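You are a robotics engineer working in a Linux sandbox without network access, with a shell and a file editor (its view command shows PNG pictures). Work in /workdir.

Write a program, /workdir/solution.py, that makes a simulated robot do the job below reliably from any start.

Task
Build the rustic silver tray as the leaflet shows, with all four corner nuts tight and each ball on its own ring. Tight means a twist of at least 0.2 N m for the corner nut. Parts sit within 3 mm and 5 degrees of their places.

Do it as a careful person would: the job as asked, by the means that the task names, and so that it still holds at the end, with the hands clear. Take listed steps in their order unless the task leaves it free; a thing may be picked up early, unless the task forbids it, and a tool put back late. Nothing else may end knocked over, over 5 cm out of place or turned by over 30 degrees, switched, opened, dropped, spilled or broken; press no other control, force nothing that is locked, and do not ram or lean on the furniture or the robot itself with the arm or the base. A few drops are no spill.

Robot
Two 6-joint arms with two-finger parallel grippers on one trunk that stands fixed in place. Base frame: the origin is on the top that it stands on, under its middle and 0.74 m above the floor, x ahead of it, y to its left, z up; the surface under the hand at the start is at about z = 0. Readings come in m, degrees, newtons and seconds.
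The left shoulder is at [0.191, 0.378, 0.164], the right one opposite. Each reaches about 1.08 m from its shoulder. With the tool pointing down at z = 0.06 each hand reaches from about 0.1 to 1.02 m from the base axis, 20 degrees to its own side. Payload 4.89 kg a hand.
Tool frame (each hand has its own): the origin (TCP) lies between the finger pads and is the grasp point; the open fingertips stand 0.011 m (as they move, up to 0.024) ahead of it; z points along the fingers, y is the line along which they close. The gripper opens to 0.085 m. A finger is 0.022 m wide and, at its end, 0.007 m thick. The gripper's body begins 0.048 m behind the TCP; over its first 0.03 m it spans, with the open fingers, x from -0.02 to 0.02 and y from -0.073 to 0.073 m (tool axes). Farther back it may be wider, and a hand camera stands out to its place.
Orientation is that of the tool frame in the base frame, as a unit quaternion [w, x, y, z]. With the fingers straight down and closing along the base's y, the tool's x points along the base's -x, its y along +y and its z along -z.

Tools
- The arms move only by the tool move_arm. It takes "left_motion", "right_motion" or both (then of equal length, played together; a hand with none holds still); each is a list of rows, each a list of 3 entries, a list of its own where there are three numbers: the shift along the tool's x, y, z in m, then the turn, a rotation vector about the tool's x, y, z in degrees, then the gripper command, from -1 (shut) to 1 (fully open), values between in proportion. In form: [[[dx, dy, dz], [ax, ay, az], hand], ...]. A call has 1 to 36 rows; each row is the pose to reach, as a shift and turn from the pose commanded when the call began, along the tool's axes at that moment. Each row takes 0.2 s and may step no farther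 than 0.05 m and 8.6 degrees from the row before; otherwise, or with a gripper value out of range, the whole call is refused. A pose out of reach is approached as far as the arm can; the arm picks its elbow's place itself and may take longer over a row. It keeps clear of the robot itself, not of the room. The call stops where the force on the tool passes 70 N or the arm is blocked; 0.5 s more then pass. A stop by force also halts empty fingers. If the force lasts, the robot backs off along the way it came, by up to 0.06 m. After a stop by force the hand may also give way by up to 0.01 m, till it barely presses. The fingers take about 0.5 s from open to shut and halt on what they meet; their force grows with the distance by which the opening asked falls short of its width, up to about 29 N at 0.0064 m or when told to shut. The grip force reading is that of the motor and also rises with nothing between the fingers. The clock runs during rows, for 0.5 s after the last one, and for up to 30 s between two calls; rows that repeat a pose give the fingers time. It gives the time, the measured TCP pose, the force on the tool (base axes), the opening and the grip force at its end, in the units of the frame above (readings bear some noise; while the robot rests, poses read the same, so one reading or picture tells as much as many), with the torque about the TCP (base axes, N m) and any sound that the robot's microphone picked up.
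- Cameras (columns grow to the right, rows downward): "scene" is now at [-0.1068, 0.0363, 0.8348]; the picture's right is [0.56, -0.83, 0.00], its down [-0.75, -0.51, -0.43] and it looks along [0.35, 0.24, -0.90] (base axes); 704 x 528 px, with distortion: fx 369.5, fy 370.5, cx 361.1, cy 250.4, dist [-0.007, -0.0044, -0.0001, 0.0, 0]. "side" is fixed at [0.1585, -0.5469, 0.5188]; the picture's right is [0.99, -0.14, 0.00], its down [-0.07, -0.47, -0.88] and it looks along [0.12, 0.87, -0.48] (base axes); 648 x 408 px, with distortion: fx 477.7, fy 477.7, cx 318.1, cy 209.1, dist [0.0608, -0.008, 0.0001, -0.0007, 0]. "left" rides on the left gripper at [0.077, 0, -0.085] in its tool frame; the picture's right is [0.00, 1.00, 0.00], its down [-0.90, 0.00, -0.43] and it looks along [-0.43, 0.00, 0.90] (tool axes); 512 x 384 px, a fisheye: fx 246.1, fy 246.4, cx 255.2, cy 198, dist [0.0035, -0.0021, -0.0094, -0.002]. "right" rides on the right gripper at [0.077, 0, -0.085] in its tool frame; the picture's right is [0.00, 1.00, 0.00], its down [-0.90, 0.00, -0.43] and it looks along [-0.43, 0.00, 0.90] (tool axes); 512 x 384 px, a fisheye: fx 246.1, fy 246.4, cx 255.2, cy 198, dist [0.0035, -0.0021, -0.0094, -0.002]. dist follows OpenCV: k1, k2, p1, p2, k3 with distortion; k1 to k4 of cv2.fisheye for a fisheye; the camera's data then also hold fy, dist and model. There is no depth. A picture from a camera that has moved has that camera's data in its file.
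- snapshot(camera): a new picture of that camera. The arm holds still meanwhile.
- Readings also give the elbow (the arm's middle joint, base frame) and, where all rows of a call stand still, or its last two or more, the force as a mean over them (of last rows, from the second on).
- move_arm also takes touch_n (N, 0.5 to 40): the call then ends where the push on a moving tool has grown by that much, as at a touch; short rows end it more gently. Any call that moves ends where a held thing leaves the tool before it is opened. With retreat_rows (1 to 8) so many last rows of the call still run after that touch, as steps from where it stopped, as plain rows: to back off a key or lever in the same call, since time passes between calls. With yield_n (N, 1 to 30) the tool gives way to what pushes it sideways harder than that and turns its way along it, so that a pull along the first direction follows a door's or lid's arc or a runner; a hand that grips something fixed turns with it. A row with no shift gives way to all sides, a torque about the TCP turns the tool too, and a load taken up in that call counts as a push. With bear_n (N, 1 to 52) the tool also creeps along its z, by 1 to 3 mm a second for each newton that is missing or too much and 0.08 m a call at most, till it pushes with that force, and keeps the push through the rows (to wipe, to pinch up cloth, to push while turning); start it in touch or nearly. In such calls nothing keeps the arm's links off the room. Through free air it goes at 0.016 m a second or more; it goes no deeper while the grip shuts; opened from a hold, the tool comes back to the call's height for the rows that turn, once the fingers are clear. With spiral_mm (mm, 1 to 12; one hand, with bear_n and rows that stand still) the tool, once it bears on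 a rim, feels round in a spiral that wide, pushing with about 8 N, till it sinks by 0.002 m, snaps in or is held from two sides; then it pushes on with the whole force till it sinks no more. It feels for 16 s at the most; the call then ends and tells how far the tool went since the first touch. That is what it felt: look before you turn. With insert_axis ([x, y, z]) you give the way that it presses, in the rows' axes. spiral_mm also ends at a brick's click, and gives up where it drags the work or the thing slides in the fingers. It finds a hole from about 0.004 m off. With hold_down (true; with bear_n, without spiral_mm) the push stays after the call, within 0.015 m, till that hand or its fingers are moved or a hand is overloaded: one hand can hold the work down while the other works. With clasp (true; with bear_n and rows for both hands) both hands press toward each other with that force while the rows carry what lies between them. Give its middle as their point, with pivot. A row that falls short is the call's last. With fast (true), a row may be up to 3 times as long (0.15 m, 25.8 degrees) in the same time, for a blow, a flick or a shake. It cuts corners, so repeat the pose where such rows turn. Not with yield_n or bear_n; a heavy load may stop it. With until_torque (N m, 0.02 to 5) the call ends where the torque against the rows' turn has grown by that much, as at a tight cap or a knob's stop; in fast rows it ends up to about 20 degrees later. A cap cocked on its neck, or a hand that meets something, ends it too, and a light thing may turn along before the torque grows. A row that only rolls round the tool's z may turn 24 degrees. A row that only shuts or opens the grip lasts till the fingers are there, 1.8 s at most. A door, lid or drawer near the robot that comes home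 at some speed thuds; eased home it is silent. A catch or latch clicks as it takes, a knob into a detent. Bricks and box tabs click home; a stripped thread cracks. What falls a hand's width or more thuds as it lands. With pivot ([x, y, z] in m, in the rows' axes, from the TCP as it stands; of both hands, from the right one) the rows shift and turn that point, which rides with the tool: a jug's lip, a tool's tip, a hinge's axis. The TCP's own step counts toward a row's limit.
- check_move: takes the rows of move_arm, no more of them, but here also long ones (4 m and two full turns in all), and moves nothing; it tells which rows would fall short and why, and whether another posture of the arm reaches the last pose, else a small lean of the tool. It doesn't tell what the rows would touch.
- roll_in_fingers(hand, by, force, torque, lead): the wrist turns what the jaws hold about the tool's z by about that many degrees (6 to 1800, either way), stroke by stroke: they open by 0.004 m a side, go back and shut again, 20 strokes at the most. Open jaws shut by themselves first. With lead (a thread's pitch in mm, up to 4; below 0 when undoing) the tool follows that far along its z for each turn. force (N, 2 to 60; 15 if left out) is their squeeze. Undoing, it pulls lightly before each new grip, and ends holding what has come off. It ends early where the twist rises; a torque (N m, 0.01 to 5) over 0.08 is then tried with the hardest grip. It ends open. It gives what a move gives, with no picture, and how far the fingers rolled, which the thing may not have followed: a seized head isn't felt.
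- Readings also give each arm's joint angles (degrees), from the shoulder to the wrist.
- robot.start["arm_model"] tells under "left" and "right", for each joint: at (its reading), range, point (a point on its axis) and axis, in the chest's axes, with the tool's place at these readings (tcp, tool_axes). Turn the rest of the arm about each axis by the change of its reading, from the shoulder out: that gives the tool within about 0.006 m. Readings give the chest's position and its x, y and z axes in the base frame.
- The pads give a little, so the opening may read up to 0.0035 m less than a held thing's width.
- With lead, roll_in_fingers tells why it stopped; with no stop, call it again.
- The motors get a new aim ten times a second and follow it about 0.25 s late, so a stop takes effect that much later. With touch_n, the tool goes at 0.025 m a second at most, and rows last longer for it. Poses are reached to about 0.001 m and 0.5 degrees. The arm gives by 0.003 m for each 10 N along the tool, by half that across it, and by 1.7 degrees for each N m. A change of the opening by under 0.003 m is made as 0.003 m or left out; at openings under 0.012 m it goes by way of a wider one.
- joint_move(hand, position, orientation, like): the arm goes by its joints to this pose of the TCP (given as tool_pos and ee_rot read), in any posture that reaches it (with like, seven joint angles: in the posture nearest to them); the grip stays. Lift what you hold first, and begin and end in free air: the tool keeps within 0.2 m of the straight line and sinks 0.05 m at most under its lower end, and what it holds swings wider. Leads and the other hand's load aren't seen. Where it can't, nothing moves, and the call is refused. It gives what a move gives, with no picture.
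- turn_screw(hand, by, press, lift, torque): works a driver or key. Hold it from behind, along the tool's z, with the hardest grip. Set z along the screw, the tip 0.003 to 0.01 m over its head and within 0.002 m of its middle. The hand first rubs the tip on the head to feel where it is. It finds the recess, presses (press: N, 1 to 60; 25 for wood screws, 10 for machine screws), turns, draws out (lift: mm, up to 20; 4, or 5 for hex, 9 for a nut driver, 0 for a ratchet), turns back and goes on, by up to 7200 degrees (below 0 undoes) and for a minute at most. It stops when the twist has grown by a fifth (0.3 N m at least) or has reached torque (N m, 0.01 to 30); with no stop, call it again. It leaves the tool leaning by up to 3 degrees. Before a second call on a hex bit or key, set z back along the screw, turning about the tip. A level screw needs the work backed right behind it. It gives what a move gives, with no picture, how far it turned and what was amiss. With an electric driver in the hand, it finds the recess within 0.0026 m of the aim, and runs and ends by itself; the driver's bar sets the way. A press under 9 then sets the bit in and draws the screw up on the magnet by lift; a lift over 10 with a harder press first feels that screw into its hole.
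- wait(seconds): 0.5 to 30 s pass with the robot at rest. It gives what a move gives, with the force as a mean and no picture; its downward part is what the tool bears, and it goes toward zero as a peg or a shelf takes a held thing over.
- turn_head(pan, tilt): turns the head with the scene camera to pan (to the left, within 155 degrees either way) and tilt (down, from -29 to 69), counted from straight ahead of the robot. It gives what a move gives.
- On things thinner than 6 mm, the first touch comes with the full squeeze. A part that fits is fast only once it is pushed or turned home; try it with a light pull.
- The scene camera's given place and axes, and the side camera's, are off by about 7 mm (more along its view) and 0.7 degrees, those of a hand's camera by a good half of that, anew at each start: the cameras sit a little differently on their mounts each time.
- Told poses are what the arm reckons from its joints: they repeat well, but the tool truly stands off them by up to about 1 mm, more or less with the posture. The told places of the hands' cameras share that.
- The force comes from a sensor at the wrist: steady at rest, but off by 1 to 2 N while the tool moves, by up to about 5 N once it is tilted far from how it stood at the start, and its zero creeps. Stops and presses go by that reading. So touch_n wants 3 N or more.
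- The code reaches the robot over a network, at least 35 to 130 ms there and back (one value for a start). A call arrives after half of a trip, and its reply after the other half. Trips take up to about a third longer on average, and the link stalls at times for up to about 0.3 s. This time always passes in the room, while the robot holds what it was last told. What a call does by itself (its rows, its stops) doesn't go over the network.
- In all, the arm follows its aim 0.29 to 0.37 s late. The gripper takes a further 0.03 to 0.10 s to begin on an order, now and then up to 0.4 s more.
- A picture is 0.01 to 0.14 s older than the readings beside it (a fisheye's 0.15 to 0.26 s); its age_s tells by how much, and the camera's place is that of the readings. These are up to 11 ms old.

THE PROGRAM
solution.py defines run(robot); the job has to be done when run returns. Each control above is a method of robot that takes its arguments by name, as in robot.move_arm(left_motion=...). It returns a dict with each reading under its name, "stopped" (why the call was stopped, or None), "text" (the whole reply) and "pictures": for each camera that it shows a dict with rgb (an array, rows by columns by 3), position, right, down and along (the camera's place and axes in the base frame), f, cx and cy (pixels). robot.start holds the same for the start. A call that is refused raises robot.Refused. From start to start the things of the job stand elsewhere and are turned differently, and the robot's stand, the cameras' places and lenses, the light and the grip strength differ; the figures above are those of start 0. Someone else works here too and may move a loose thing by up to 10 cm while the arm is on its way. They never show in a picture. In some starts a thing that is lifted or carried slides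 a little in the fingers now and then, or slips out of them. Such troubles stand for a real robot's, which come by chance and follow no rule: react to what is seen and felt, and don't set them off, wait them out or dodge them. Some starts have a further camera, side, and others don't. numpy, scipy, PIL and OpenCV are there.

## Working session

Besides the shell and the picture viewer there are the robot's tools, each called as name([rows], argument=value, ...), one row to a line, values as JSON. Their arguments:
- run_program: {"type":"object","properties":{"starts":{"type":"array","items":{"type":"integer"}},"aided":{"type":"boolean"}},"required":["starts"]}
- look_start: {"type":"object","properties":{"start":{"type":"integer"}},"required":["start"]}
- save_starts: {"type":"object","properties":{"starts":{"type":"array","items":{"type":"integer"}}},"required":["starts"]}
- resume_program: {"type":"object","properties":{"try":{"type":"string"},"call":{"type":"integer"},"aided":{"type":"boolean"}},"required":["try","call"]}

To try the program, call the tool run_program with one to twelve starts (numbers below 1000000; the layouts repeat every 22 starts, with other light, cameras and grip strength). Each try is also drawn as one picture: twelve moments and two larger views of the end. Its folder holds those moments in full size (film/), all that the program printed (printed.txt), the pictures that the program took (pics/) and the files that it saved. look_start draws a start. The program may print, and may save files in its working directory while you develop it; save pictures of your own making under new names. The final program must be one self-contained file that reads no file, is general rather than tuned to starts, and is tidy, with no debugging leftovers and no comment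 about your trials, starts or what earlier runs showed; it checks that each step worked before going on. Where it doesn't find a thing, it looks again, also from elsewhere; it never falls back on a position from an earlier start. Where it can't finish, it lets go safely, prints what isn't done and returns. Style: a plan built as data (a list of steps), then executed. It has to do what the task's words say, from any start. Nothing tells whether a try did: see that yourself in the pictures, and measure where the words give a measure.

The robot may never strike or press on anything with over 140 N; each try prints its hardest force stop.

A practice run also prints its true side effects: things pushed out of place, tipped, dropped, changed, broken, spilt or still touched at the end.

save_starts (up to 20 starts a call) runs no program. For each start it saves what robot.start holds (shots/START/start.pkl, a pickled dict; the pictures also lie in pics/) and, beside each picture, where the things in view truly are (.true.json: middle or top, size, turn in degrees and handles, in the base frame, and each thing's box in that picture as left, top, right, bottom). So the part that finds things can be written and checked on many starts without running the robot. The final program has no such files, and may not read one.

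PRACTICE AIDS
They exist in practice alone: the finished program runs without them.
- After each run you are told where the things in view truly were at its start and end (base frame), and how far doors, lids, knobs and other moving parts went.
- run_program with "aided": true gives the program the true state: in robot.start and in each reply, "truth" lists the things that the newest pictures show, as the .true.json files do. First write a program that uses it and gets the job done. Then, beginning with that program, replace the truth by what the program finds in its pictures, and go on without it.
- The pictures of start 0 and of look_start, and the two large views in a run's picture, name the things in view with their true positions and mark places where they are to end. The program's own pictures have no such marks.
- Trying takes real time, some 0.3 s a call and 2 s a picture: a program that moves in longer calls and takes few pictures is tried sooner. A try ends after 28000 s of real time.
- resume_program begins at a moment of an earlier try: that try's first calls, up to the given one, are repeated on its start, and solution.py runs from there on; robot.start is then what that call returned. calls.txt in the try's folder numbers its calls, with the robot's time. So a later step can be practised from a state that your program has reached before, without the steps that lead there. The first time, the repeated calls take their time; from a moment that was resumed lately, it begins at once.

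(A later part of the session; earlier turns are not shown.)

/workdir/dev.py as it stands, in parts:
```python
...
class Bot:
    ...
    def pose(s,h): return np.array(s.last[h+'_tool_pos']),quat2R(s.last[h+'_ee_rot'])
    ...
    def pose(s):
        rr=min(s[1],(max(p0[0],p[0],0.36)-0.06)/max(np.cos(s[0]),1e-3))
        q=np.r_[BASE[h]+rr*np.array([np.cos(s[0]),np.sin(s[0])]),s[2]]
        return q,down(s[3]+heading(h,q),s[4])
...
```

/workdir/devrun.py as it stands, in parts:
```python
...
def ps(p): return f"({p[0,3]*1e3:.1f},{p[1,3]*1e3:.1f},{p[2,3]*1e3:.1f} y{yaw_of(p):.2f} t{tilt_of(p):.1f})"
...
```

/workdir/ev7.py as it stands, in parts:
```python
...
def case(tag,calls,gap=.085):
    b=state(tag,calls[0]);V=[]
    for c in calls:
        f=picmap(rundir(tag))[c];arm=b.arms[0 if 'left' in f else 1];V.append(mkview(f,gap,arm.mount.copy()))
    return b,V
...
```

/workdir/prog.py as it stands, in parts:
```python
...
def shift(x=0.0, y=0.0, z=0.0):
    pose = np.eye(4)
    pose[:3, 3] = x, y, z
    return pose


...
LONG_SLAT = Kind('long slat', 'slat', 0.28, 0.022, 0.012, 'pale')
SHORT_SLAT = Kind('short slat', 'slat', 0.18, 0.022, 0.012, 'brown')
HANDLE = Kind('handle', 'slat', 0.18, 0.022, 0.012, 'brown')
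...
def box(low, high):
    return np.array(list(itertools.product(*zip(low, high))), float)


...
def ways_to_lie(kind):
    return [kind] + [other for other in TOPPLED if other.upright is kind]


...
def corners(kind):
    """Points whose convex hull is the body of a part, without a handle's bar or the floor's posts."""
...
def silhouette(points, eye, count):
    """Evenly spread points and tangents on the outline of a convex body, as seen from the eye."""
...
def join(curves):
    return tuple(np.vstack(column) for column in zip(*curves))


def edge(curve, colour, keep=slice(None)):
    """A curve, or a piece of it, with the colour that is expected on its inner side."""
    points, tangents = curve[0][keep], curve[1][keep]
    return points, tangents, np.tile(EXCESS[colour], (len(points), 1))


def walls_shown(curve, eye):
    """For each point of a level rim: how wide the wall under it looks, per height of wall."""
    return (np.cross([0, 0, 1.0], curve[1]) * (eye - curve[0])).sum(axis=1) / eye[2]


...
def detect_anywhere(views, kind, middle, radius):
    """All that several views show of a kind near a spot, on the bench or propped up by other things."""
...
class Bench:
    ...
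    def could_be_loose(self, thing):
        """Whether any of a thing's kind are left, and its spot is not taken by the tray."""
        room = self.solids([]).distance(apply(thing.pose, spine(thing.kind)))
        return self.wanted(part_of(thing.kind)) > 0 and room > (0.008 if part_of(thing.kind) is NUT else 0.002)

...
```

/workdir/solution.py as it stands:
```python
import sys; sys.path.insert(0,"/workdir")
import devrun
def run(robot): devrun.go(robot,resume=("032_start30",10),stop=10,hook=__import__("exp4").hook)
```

View /workdir/v/m1.png

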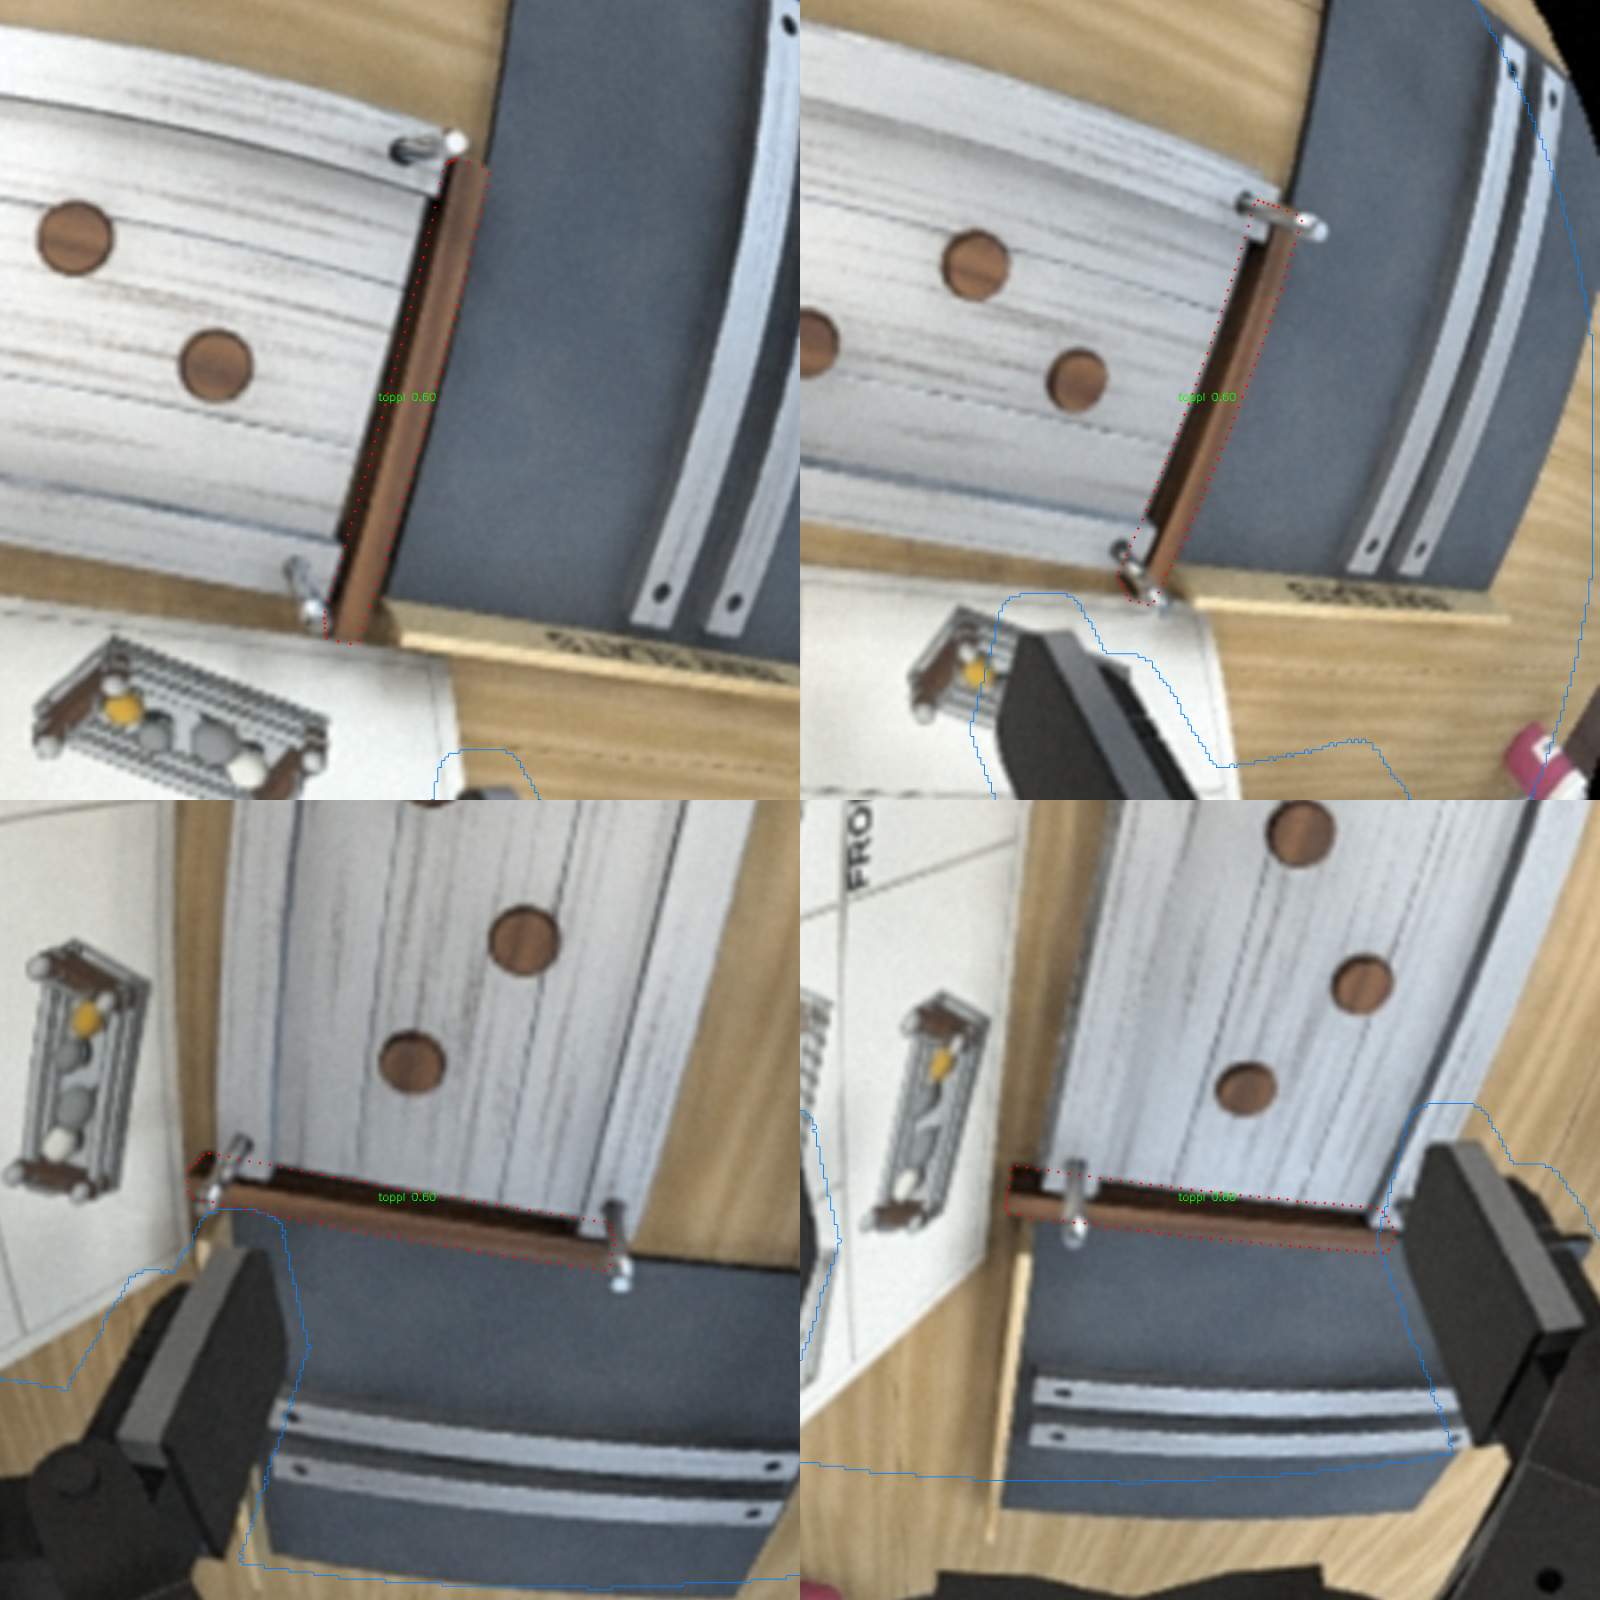

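```bash
cd /workdir && grep -H "TILTED .*\(slat\|handle\|ring\)" runs/0[23]*/log.txt | sed 's/runs.//; s/.log.txt//' | awk '{k=$1; sub(/:.*/,"",k); t=$0; sub(/.*TILTED/,"",t); if(!((k t) in s)){s[k t]=1; print}}' | cut -c1-200; grep -H "choose.*on its side" runs/0[23]*/log.txt | grep -v nut | cut -c1-170 | head -20
```

```text
032_start27:[360]   looked round handle [ 359. -281.] missing False TILTED tray handle(373,-401,20 y-18.0 t79)
032_start27:[389]   looked round handle [320. 310.] missing False TILTED tray handle(321,333,11 y-179.0 t90)
032_start33:[187]   looked round long slat [ 438. -122.] missing False TILTED long slat(457,-127,37 y46.0 t92)
032_start33:[230]   looked round long slat [368.  64.] missing False TILTED long slat(370,84,14 y0.0 t180)
032_start33:[502]   looked round cap nut [ 301. -130.] missing False TILTED long slat(299,-236,42 y100.0 t180)
032_start33:[607]   looked round cap nut [ 368. -108.] missing False TILTED long slat(300,-238,42 y100.0 t180)
032_start33:[631]   looked round cap nut [ 456. -360.] missing False TILTED long slat(384,-369,47 y96.0 t178)
032_start33:[686]   looked round cap nut [ 404. -523.] missing False TILTED long slat(383,-352,47 y95.0 t178)
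032_start33:[757]   looked round cap nut [ 335. -383.] missing False TILTED long slat(386,-351,47 y96.0 t178)
032_start33:[797]   looked round cap nut [ 439. -247.] missing False TILTED long slat(383,-341,47 y95.0 t178)
032_start37:[718]   looked round cap nut [ 305. -601.] missing False TILTED plank floor(279,-560,49 y106.0 t5); long slat(350,-538,54 y-74.0 t5); long slat(208,-581,58 y-74.0 t5); long slat(351,-540,3
032_start37:[729]   looked round cap nut [ 373. -270.] missing True TILTED long slat(350,-547,55 y-73.0 t5); long slat(351,-549,31 y-73.0 t5); short slat(243,-450,34 y-163.0 t5); tray handle(243,-447,
032_start37:[741]   looked round cap nut [ 329. -456.] missing False TILTED plank floor(279,-569,50 y107.0 t5); long slat(350,-547,55 y-73.0 t5); long slat(208,-590,58 y-73.0 t5); long slat(351,-549,3
032_start40:[192]   looked round long slat [358. 493.] missing False TILTED long slat(334,513,35 y-10.0 t9)
032_start40:[591]   looked round cap nut [418.  82.] missing False TILTED plank floor(542,83,159 y-156.0 t50); long slat(494,137,180 y-156.0 t50); long slat(584,22,147 y24.0 t50); long slat(595,35,131
032_start40:[612]   looked round cap nut [394. 355.] missing True TILTED long slat(494,137,180 y-156.0 t50); long slat(506,150,164 y24.0 t50)
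032_start40:[622]   looked round cap nut [453. 111.] missing False TILTED plank floor(545,75,158 y-166.0 t48); long slat(508,136,179 y-166.0 t48); long slat(575,6,146 y14.0 t48); long slat(589,17,130 
032_start40:[630]   looked round cap nut [477.  50.] missing False TILTED plank floor(550,87,155 y-167.0 t44); long slat(522,155,170 y-168.0 t44); long slat(571,14,150 y13.0 t44); long slat(585,22,133
032_start40:[640]   looked round cap nut [394. 355.] missing True TILTED long slat(522,155,170 y-168.0 t44); long slat(536,162,152 y13.0 t44); short slat(465,69,65 y-70.0 t44)
032_start40:[653]   looked round cap nut [500.  27.] missing True TILTED plank floor(562,69,144 y174.0 t48); long slat(546,138,169 y174.0 t48); long slat(570,-4,129 y-6.0 t48); long slat(586,3,112 y17
032_start40:[659]   looked round cap nut [394. 355.] missing False TILTED plank floor(563,159,132 y-164.0 t52); long slat(537,229,136 y-164.0 t52); long slat(554,234,121 y17.0 t52); short slat(494,138
032_start44:[159]   looked round short slat [382. 467.] missing False TILTED short slat(395,491,11 y178.0 t90)
runs/030_start1/log.txt:[195] choose long slat left cost 8.81 (311.2,640.1,8.7 y0.17 t8.8) tool (266.2,636.5,42.6 y0.16 t4.4) RELAY long slat on its side (362.3,544.9,37.
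runs/030_start1/log.txt:[199] choose long slat left cost 8.67 (311.2,636.8,7.7 y0.13 t0.4) tool (266.0,636.7,41.4 y0.13 t0.4) RELAY long slat on its side (362.3,544.9,37.
runs/030_start4/log.txt:[195] choose short slat left cost 5.33 (303.3,681.0,10.2 y-2.74 t2.0) tool (303.0,681.8,44.3 y-2.74 t1.1) RELAY short slat on its side (303.8,774.
runs/030_start9/log.txt:[119] choose long slat left cost 6.08 (388.3,390.0,6.9 y78.95 t16.3) tool (389.3,432.3,44.2 y-100.33 t9.3) RELAY long slat on its side (275.0,-191
runs/030_start9/log.txt:[123] choose long slat left cost 6.03 (379.4,389.9,16.8 y78.99 t1.2) tool (388.2,433.5,51.5 y-101.02 t1.0) RELAY long slat on its side (275.0,-191
runs/030_start9/log.txt:[131] choose long slat left cost 6.01 (383.1,389.6,12.6 y79.08 t8.4) tool (387.9,432.7,48.7 y-100.72 t4.9) RELAY long slat on its side (275.0,-191
runs/030_start9/log.txt:[135] choose long slat left cost 6.03 (379.1,389.9,17.2 y78.94 t1.3) tool (388.1,433.6,51.7 y-101.07 t0.9) RELAY long slat on its side (275.0,-191
runs/030_start9/log.txt:[143] choose long slat left cost 6.09 (299.4,339.7,3.2 y87.42 t9.0) tool (299.4,334.4,36.8 y-92.63 t9.0) RELAY long slat on its side (318.1,547.3,
runs/030_start9/log.txt:[151] choose long slat left cost 6.05 (386.1,390.1,18.8 y79.10 t16.9) tool (388.4,435.9,51.5 y-101.00 t8.5) RELAY long slat on its side (275.0,-19
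runs/030_start9/log.txt:[155] choose long slat left cost 6.03 (379.4,389.5,19.0 y78.99 t0.8) tool (388.3,433.5,53.2 y-101.01 t0.4) RELAY long slat on its side (275.0,-191
runs/030_start9/log.txt:[163] choose long slat left cost 6.01 (383.7,389.7,11.0 y79.03 t9.0) tool (388.2,432.3,47.8 y-100.70 t5.6) RELAY long slat on its side (275.0,-191
runs/030_start9/log.txt:[173] choose long slat left cost 6.65 (379.3,389.9,16.9 y79.01 t0.8) tool (379.5,389.6,50.9 y79.01 t0.6) RELAY long slat on its side (320.0,-191.3
runs/030_start9/log.txt:[181] choose long slat left cost 6.09 (299.4,339.9,2.1 y87.61 t7.8) tool (299.4,335.3,35.8 y-92.43 t7.8) RELAY long slat on its side (318.1,547.3,
runs/030_start9/log.txt:[189] choose long slat left cost 6.65 (386.1,389.5,19.0 y79.11 t18.0) tool (379.3,391.1,52.2 y79.02 t9.0) RELAY long slat on its side (320.0,-191.
runs/030_start9/log.txt:[193] choose long slat left cost 6.65 (380.2,389.0,17.3 y79.11 t2.3) tool (379.3,388.5,51.3 y79.13 t1.4) RELAY long slat on its side (320.0,-191.3
runs/030_start9/log.txt:[227] choose long slat left cost 6.65 (384.0,391.5,6.8 y79.00 t9.2) tool (380.4,389.4,40.6 y79.32 t6.1) RELAY long slat on its side (320.0,-191.3,
runs/030_start9/log.txt:[235] choose long slat left cost 6.22 (298.9,323.2,23.8 y88.66 t10.8) tool (303.8,369.5,55.6 y-91.11 t5.8) RELAY long slat on its side (275.0,-191
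runs/030_start9/log.txt:[243] choose long slat left cost 6.65 (387.3,390.5,16.1 y79.09 t17.6) tool (380.6,391.7,49.3 y79.14 t8.8) RELAY long slat on its side (320.0,-191.
runs/030_start9/log.txt:[247] choose long slat left cost 6.65 (380.5,389.1,17.9 y79.11 t3.6) tool (379.1,388.9,51.9 y79.13 t1.9) RELAY long slat on its side (320.0,-191.3
runs/030_start9/log.txt:[255] choose long slat left cost 6.64 (298.8,340.4,1.6 y87.58 t8.6) tool (300.8,365.1,39.6 y-92.56 t8.4) RELAY long slat on its side (290.0,-191.3
```

```bash
cd /workdir && cat > ev15.py <<'E'
from ev7 import *
import prog as P
_o=P.outline;MODE=int(sys.argv[1])
def o2(kind,eye):
    if kind.upright and kind.length>.1 and MODE:
        g=_o(kind,eye);top=kind.height
        face=silhouette(box([-kind.length/2,-kind.width/2,top],[kind.length/2,kind.width/2,top]),eye,round(kind.length*500)) 
        if kind.upright is HANDLE: pass
        rim=silhouette(corners(kind),eye,round(kind.length*500));low=(rim[0][:,2]<1e-4)&(abs(rim[1][:,0])>.7)
        walled=walls_shown(face,eye)>.1;ends=abs(face[1][:,0])<.7
        sides=[edge(face,kind.colour,~walled&~ends),edge(face,'pale',walled&~ends)]+[edge(rim,'any',low)]*(MODE==2)
        return [join(sides),edge(face,'any',ends)]+g[2:]
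    return _o(kind,eye)
P.outline=o2
L=[('32.44',(182,184,186,188),SHORT_SLAT,(.395,.491,.011)),('32.44',(157,159),SHORT_SLAT,(.395,.491,.011)),('32.33',(181,183,185,187),LONG_SLAT,(.457,-.127,.037)),('32.27',(358,360),HANDLE,(.373,-.401,.02)),('32.27',(387,389),HANDLE,(.321,.333,.011)),('30.1',(197,199),LONG_SLAT,(.311,.637,.019)),('30.9',(121,123),LONG_SLAT,(.379,.39,.028)),('30.9',(133,135),LONG_SLAT,(.379,.39,.028)),('30.4',(197,199),SHORT_SLAT,(.303,.681,.02))]
for tag,cs,k,p in L:
  try:
    b,V=case(tag,cs);V=V*2 if len(V)==2 else V;K=ways_to_lie(k)[1];t0=time.time()
    F=detect_anywhere(V,K,np.array(p[:2])+.02,.16);print(MODE,tag,cs,np.array(p)*1e3,' '.join(ps(t.pose@shift(z=.011))+'%.2f'%t.score for t in F if b.could_be_loose(t)),'%.0fs'%(time.time()-t0),flush=True)
  except Exception as e: print(tag,repr(e))
E
export OMP_NUM_THREADS=1 OPENBLAS_NUM_THREADS=1; (python3 ev15.py 0; python3 ev15.py 1) > o1.txt 2>&1 & python3 ev15.py 2 > o2.txt 2>&1; wait; cat o1.txt o2.txt | cut -c1-260
```

```text
0 32.44 (182, 184, 186, 188) [395. 491.  11.] (395.7,493.1,12.0 y-2.21 t9.8)0.63 (395.3,474.2,35.8 y-1.49 t17.1)0.55 16s
0 32.44 (157, 159) [395. 491.  11.]  14s
0 32.33 (181, 183, 185, 187) [ 457. -127.   37.] (368.9,25.7,19.9 y2.31 t15.6)0.55 18s
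0 32.27 (358, 360) [ 373. -401.   20.] (378.6,-385.2,19.6 y-17.75 t2.5)0.63 8s
0 32.27 (387, 389) [321. 333.  11.] (320.1,317.8,12.5 y-179.35 t0.7)0.61 7s
0 30.1 (197, 199) [311. 637.  19.] (311.1,636.8,18.6 y0.14 t0.3)0.79 (320.2,656.3,81.6 y0.32 t2.3)0.61 12s
0 30.9 (121, 123) [379. 390.  28.] (379.8,389.4,30.2 y79.00 t1.3)0.71 18s
0 30.9 (133, 135) [379. 390.  28.] (379.3,389.6,29.4 y78.92 t0.7)0.66 19s
0 30.4 (197, 199) [303. 681.  20.] (303.0,682.0,19.4 y-2.72 t0.8)0.88 7s
1 32.44 (182, 184, 186, 188) [395. 491.  11.] (396.3,492.9,10.8 y-1.61 t3.1)0.71 (399.7,477.9,28.8 y3.60 t6.7)0.68 21s
1 32.44 (157, 159) [395. 491.  11.] (388.8,488.9,22.7 y-2.29 t8.1)0.64 27s
1 32.33 (181, 183, 185, 187) [ 457. -127.   37.] (380.3,14.7,31.7 y-0.40 t1.2)0.59 (457.4,-126.8,37.1 y45.91 t2.7)0.57 22s
1 32.27 (358, 360) [ 373. -401.   20.] (378.5,-386.4,15.2 y-17.79 t9.3)0.67 10s
1 32.27 (387, 389) [321. 333.  11.] (320.1,316.5,11.5 y-179.36 t6.3)0.62 7s
1 30.1 (197, 199) [311. 637.  19.] (311.1,635.6,19.1 y0.11 t6.2)0.83 15s
1 30.9 (121, 123) [379. 390.  28.] (380.9,389.2,30.3 y78.95 t6.9)0.77 21s
1 30.9 (133, 135) [379. 390.  28.] (380.6,389.3,29.9 y78.89 t6.3)0.72 (415.1,353.9,48.6 y-90.26 t13.0)0.57 22s
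1 30.4 (197, 199) [303. 681.  20.] (302.9,681.7,19.4 y-2.70 t2.2)0.89 10s
2 32.44 (182, 184, 186, 188) [395. 491.  11.] (396.3,493.4,11.3 y-1.69 t6.7)0.67 19s
2 32.44 (157, 159) [395. 491.  11.] (389.5,488.8,22.0 y-2.36 t7.1)0.61 22s
2 32.33 (181, 183, 185, 187) [ 457. -127.   37.] (368.7,32.8,9.3 y-0.15 t10.0)0.69 (380.7,18.8,29.9 y-0.09 t16.8)0.64 (457.5,-127.0,37.2 y45.81 t3.0)0.56 24s
2 32.27 (358, 360) [ 373. -401.   20.] (378.3,-386.2,16.6 y-18.30 t11.3)0.64 10s
2 32.27 (387, 389) [321. 333.  11.] (320.0,317.7,12.6 y-179.39 t1.0)0.61 9s
2 30.1 (197, 199) [311. 637.  19.] (311.1,636.8,18.8 y0.14 t0.3)0.82 18s
2 30.9 (121, 123) [379. 390.  28.] (379.7,389.4,30.4 y78.97 t0.6)0.78 30s
2 30.9 (133, 135) [379. 390.  28.] (379.5,389.5,30.1 y78.93 t0.5)0.71 30s
2 30.4 (197, 199) [303. 681.  20.] (302.9,682.0,19.4 y-2.70 t0.8)0.89 11s
```

```bash
cd /workdir && wc -l src/*.py && cat st.sh build.py
```

```text
  354 src/1_parts.py
  371 src/2_vision.py
  207 src/3_arm.py
  143 src/4_grips.py
  282 src/5_bench.py
  529 src/6_skills.py
   61 src/7_plan.py
 1947 total
#!/bin/bash
# st.sh "args of devrun.go"
cd /workdir; python3 build.py
printf 'import sys; sys.path.insert(0,"/workdir")\nimport devrun\ndef run(robot): devrun.go(robot,%s)\n' "$1" > solution.py
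import glob,sys
txt=''.join(open(f).read() for f in sorted(glob.glob('/workdir/src/[0-9]_*.py')))
open('/workdir/prog.py','w').write(txt)
if len(sys.argv)>1: open('/workdir/solution.py','w').write(txt)
```

```bash
cd /workdir && cat src/1_parts.py
```

```text
"""Builds the rustic silver tray: slats, handles, cap nuts, rings and balls, in the leaflet's order.

Everything is found by fitting the parts' outlines to the pictures of the hand cameras.
Lengths are in metres, angles in degrees, and poses are 4 x 4 matrices in the base frame.
"""
import copy
import functools
import itertools
from dataclasses import dataclass, replace

import cv2
import numpy as np
from scipy import fft, ndimage
from scipy.spatial.transform import Rotation


# ---------------------------------------------------------------- poses

def shift(x=0.0, y=0.0, z=0.0):
    pose = np.eye(4)
    pose[:3, 3] = x, y, z
    return pose


def turn(x=0.0, y=0.0, z=0.0):
    """The pose turned by this rotation vector."""
    pose = np.eye(4)
    pose[:3, :3] = Rotation.from_rotvec([x, y, z], degrees=True).as_matrix()
    return pose


def twist(values):
    return shift(*values[:3]) @ turn(*values[3:])


def untwist(pose):
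    return np.r_[pose[:3, 3], Rotation.from_matrix(pose[:3, :3]).as_rotvec(degrees=True)]


def apply(pose, points):
    return np.asarray(points) @ pose[:3, :3].T + pose[:3, 3]


def unit(vectors):
    return vectors / (np.linalg.norm(vectors, axis=-1, keepdims=True) + 1e-12)


def wrap(angle):
    return (angle + 180) % 360 - 180


def yaw_of(pose):
    return np.degrees(np.arctan2(-pose[0, 1], pose[1, 1]))


def tilt_of(pose):
    return np.degrees(np.arccos(min(1.0, abs(pose[2, 2]))))


def level(pose, z=0.0):
    """The pose laid level at this height."""
    return shift(*pose[:2, 3], z) @ turn(z=yaw_of(pose))


def apart(pose, other):
    """The level distance between two poses."""
    return np.linalg.norm(pose[:2, 3] - other[:2, 3])


inverse = np.linalg.inv


# ---------------------------------------------------------------- the parts of the kit

@dataclass(frozen=True)
class Kind:
    """A sort of part. Its frame lies in the middle of its underside, x along its length.

    A part that has toppled is a kind of its own, which names the upright one and the angle by which it tipped.
    """
    name: str
    shape: str
    length: float
    width: float
    height: float
    colour: str
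    upright: 'Kind' = None
    tip: float = 0.0


FLOOR = Kind('floor', 'floor', 0.28, 0.18, 0.012, 'pale')
TRAY = Kind('tray', 'tray', 0.28, 0.18, 0.012, 'pale')
PEG = Kind('peg', 'peg', 0.026, 0.026, 0.004, 'brown')
LONG_SLAT = Kind('long slat', 'slat', 0.28, 0.022, 0.012, 'pale')
SHORT_SLAT = Kind('short slat', 'slat', 0.18, 0.022, 0.012, 'brown')
HANDLE = Kind('handle', 'slat', 0.18, 0.022, 0.012, 'brown')
NUT = Kind('cap nut', 'nut', 0.026, 0.026, 0.024, 'silver')
RING = Kind('ring', 'ring', 0.038, 0.038, 0.015, 'black')
WHITE_BALL = Kind('white ball', 'ball', 0.046, 0.046, 0.046, 'pale')
LARGE_BALL = Kind('large silver ball', 'ball', 0.056, 0.056, 0.056, 'silver')
SMALL_BALL = Kind('small silver ball', 'ball', 0.040, 0.040, 0.040, 'silver')
GOLD_BALL = Kind('gold ball', 'ball', 0.043, 0.043, 0.043, 'gold')

TOPPLED = [Kind(f'toppled {kind.name}', 'toppled', *size, kind.colour, kind, tip) for kind, tip, size in [
    (LONG_SLAT, 90, (0.28, 0.012, 0.022)), (SHORT_SLAT, 90, (0.18, 0.012, 0.022)), (HANDLE, 90, (0.18, 0.012, 0.022)),
    (RING, 90, (0.038, 0.015, 0.038)),
    (NUT, 90, (0.024, 0.026, 0.026)), (NUT, 121, (0.027, 0.026, 0.028)), (NUT, 180, (0.026, 0.026, 0.024))]]

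POSTS = [(0.125, 0.075), (-0.125, 0.075), (-0.125, -0.075), (0.125, -0.075)]
PEGS = [(-0.082, 0.012), (-0.027, -0.021), (0.027, 0.021), (0.082, -0.012)]
POST_TOP, POST_SHOULDER, POST_RADIUS = 0.071, 0.06, 0.004
HOLE_INSET, HOLE_RADIUS, RING_BORE = 0.015, 0.0048, 0.0144
BAR_HALF, BAR_HEIGHT, BAR_RADIUS = 0.04, 0.039, 0.005
NUT_PROFILE, NUT_BORE = [(0.0103, 0.0), (0.0133, 0.0023), (0.0133, 0.0146), (0.0088, 0.0215), (0.0052, 0.024)], 0.0044
MAT_TOP = 0.008

# Bounds on log brightness, log red/green and log green/blue, each relative to the bench's wood.
COLOURS = {
    'pale': ([-0.25, -0.26, -0.45], [1.0, -0.05, -0.10]),
    'silver': ([-0.35, -0.30, -0.50], [1.0, -0.04, -0.10]),
    'brown': ([-1.3, 0.02, -0.22], [-0.1, 0.30, 0.12]),
    'black': ([-2.5, -0.35, -0.50], [-0.2, -0.03, -0.10]),
    'gold': ([-0.6, -0.12, 0.20], [0.8, 0.25, 1.5]),
    'bench': ([-0.7, -0.06, -0.12], [0.5, 0.06, 0.12]),
}
# The mix of red, green and blue in which a colour exceeds what usually lies round it.
EXCESS = {'pale': (-0.5, 0, 1), 'silver': (-0.5, 0, 1), 'brown': (1, 0, -1.5), 'gold': (1, 0, -1.5),
          'black': (-1, -1, -1), 'any': (0, 0, 0)}


@dataclass(eq=False)
class Thing:
    """A part at a pose. Its marks are things fixed to it, posed in its frame, by which it is seen."""
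    kind: Kind
    pose: np.ndarray
    score: float = 0.0
    marks: tuple = ()

    def moved(self, change):
        return replace(self, pose=change @ self.pose)


def circle(radius, z, centre=(0.0, 0.0), count=32):
    """Points and tangents of a level circle, clockwise from above."""
    angles = np.linspace(0, 2 * np.pi, count, endpoint=False)
    outward = np.c_[np.cos(angles), np.sin(angles), np.zeros(count)]
    return outward * radius + [*centre, z], np.cross(outward, [0, 0, 1.0])


def box(low, high):
    return np.array(list(itertools.product(*zip(low, high))), float)


BAR_CORNERS = box([-BAR_HALF - BAR_RADIUS, -BAR_RADIUS, HANDLE.height],
                  [BAR_HALF + BAR_RADIUS, BAR_RADIUS, BAR_HEIGHT + BAR_RADIUS])


def lathe(profile):
    return np.vstack([circle(radius, z, count=48)[0] for radius, z in profile])


def holes(kind):
    return [(side * (kind.length / 2 - HOLE_INSET), 0.0) for side in (1, -1)]


def part_of(kind):
    return kind.upright or kind


def ways_to_lie(kind):
    return [kind] + [other for other in TOPPLED if other.upright is kind]


@functools.lru_cache
def tipped(kind, angle):
    """The pose of a part that is tipped by this angle and touches the level z = 0 under its middle."""
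    pose = (turn(y=angle) if kind is NUT else turn(x=angle)) @ shift(z=-kind.height / 2)
    return shift(z=-apply(pose, corners(kind))[:, 2].min()) @ pose


def stance(kind):
    """The pose of the part itself in the frame of a kind, which differs once it has toppled."""
    return tipped(part_of(kind), kind.tip)


def has_bar(kind):
    return part_of(kind) is HANDLE


def is_round(kind):
    return kind.length == kind.width


def bar_axis(kind):
    return apply(stance(kind), np.linspace([-0.028, 0, BAR_HEIGHT], [0.028, 0, BAR_HEIGHT], 10))


def corners(kind):
    """Points whose convex hull is the body of a part, without a handle's bar or the floor's posts."""
    radius = kind.width / 2
    if kind.upright:
        return apply(stance(kind), corners(kind.upright))
    if kind.shape == 'ball':
        angles = np.linspace(0, np.pi, 9)
        return lathe(zip(radius * np.sin(angles), radius * (1 - np.cos(angles))))
    if kind.shape == 'nut':
        return lathe(NUT_PROFILE)
    if kind.shape in ('ring', 'peg'):
        return lathe([(radius, 0), (radius, kind.height)])
    return box([-kind.length / 2, -radius, 0], [kind.length / 2, radius, kind.height])


def hulls(thing):
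    """The corners of the convex bodies that a thing is made of, in the base frame; of the tray, only the posts."""
    if thing.kind is TRAY:
        return [apply(thing.pose @ shift(*post), lathe([(POST_RADIUS, 0), (POST_RADIUS, POST_TOP)])) for post in POSTS]
    bar = [apply(thing.pose @ stance(thing.kind), BAR_CORNERS)] if has_bar(thing.kind) else []
    return [apply(thing.pose, corners(thing.kind))] + bar


@functools.lru_cache
def nut_facets():
    """The outward normals of a cap nut's facets, its underside first, and their distances from its origin."""
    profile = np.array([(0, 0), *NUT_PROFILE, (0, NUT.height)])
    planes = [(*turn(z=angle)[:2, 0] * rise, -run, rise * radius - run * z)
              for (radius, z), (run, rise) in zip(profile, unit(np.diff(profile, axis=0)))
              for angle in range(0, 360, 30 if rise else 360)]
    return np.float32(planes)[:, :3], np.float32(planes)[:, 3]


def render_nut(pose, eye, points):
    """Looks from the eye through these points at a cap nut, which is a dull mirror.

    Returns where the nut is met, how much of the bright room it mirrors there, and its normals; its bore is blank.
    """
    normals, distances = nut_facets()
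    eye = apply(inverse(pose), eye).astype(np.float32)
    rays = unit(apply(inverse(pose), points) - eye).astype(np.float32)
    slants = rays @ normals.T
    depths = (distances - normals @ eye) / slants
    entries = np.where(slants < 0, depths, -9)
    facet, depth = entries.argmax(axis=-1), entries.max(axis=-1)
    met = depth < np.where(slants > 0, depths, 9).min(axis=-1)
    bore = (facet == 0) & (np.linalg.norm((eye + rays * depth[..., None])[..., :2], axis=-1) < NUT_BORE)
    normals = normals[facet] * (met & ~bore)[..., None]
    upward = (rays - 2 * (rays * normals).sum(axis=-1, keepdims=True) * normals) @ pose[2, :3]
    return met, (met & ~bore) * np.clip((upward + 0.85) / 0.9, 0, 1), normals


def silhouette(points, eye, count):
    """Evenly spread points and tangents on the outline of a convex body, as seen from the eye."""
    along = unit(points.mean(axis=0) - eye)
    across = unit(np.cross(along, np.eye(3)[np.argmin(abs(along))]))
    rays = points - eye
    flat = np.c_[rays @ across, rays @ np.cross(along, across)] / np.maximum(rays @ along, 1e-3)[:, None]
    loop = points[cv2.convexHull(flat.astype(np.float32), returnPoints=False).ravel()]
    sides = np.roll(loop, -1, axis=0) - loop
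    ends = np.cumsum(np.linalg.norm(sides, axis=1))
    places = (np.arange(count) + 0.5) * ends[-1] / count
    index = np.searchsorted(ends, places)
    tangents = unit(sides[index])
    return loop[index] + sides[index] - tangents * (ends[index] - places)[:, None], tangents


def join(curves):
    return tuple(np.vstack(column) for column in zip(*curves))


def edge(curve, colour, keep=slice(None)):
    """A curve, or a piece of it, with the colour that is expected on its inner side."""
    points, tangents = curve[0][keep], curve[1][keep]
    return points, tangents, np.tile(EXCESS[colour], (len(points), 1))


def walls_shown(curve, eye):
    """For each point of a level rim: how wide the wall under it looks, per height of wall."""
    return (np.cross([0, 0, 1.0], curve[1]) * (eye - curve[0])).sum(axis=1) / eye[2]


def outline(kind, eye):
    """The edges that a part shows to an eye in its own frame, in groups."""
    radius, top = kind.width / 2, kind.height
    if kind.shape == 'tray':
        return []
    if kind.shape == 'ball':
        sight = eye - [0, 0, radius]
        share = radius / max(np.linalg.norm(sight), 1.1 * radius)
        facing = Rotation.align_vectors([sight], [[0, 0, 1]])[0]
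        points, tangents = circle(radius * np.sqrt(1 - share ** 2), radius * share, count=48)
        return [edge((facing.apply(points) + [0, 0, radius], facing.apply(tangents)), 'any')]
    rim = silhouette(corners(kind), eye, max(40, round(kind.length * 500)))
    if kind.shape == 'nut':
        return [join([edge(rim, kind.colour), edge(circle(*NUT_PROFILE[-2]), kind.colour)])]
    if kind.shape == 'ring':
        outer, foot = circle(radius, top), circle(RING_BORE, 0.0)
        wall = walls_shown(outer, eye)
        lower = rim[0][:, 2] < top - 1e-6
        return [join([edge(circle(RING_BORE, top), 'black'), edge(outer, 'pale', wall > 0.12),
                      edge(outer, 'black', wall < 0.12), edge(rim, 'black', lower), edge(foot, 'pale', wall < -0.2)])]
    if kind.shape == 'floor':
        return [edge(rim, kind.colour, rim[0][:, 2] > top - 1e-6)]
    if kind.shape == 'slat':
        face = silhouette(corners(kind)[1::2], eye, len(rim[0]))
        walled = walls_shown(face, eye) > 0.15
        groups = [join([edge(face, kind.colour, ~walled), edge(face, 'pale', walled)]),
                  join(edge(circle(HOLE_RADIUS, top, hole, 24), 'black') for hole in holes(kind))]
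    elif kind.length > 0.1:
        ends = abs(rim[1][:, 0]) < 0.7
        groups = [edge(rim, kind.colour, ~ends), edge(rim, kind.colour, ends)]
    else:
        groups = [edge(rim, kind.colour)]
    if has_bar(kind):
        axis = bar_axis(kind)
        aside = unit(np.cross(eye - axis[0], [1.0, 0, 0])) * BAR_RADIUS
        groups.append(join(edge((axis + side * aside, np.tile([side, 0.0, 0], (10, 1))), 'silver') for side in (1, -1)))
    return groups


def edges_of(thing, eye):
    """The outline of a thing together with that of its marks, less their holes, in its own frame."""
    marks = [(mark.pose, *curve) for mark in thing.marks for curve in outline(mark.kind, apply(inverse(mark.pose), eye))[::2]]
    return outline(thing.kind, eye) + [(apply(pose, points), tangents @ pose[:3, :3].T, excess)
                                       for pose, points, tangents, excess in marks]


def patches(kind):
    """Groups of points at which a part shows a colour, each with that colour."""
    top = kind.height
    if kind.shape in ('floor', 'tray'):
        return [(circle(0.052, top)[0], kind.colour)]
    if kind.length > 0.1:
        half = np.linspace([0.05 if kind is HANDLE else 0.0, 0, top], [kind.length / 2 - 0.024, 0, top], 12)
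        return [(half, kind.colour), (half * [-1, 1, 1], kind.colour)] + [(bar_axis(kind), 'silver')] * has_bar(kind)
    if kind.shape == 'ring':
        return [(circle((kind.width / 2 + RING_BORE) / 2, top)[0], kind.colour)]
    z = 0.5 * top if kind.shape == 'ball' else 0.9 * top
    return [(lathe([(share * kind.width, z) for share in (0.09, 0.18, 0.27)]), kind.colour)]


# ---------------------------------------------------------------- the gripper's shape

def finger_reach(gap):
    """How far the fingertips stand ahead of the TCP at this opening."""
    return np.sqrt(0.05715 ** 2 - (gap / 2 - 0.005) ** 2) - 0.0321


def gripper_boxes(gap):
    """Boxes in the tool frame that cover the pads, the fingers, the knuckles and the palm."""
    tip, inner = finger_reach(gap), gap / 2
    halves = [([-0.011, inner, tip - 0.014], [0.011, inner + 0.007, tip]),
              ([-0.011, inner, tip - 0.04], [0.011, inner + 0.0125, tip - 0.014]),
              ([-0.016, inner, -0.048], [0.016, inner + 0.031, tip - 0.04]),
              ([-0.02, 0.0, -0.09], [0.02, 0.052 + inner / 2, -0.048])]
    return [box(low, high) * [1, side, 1] for low, high in halves for side in (1, -1)]
```

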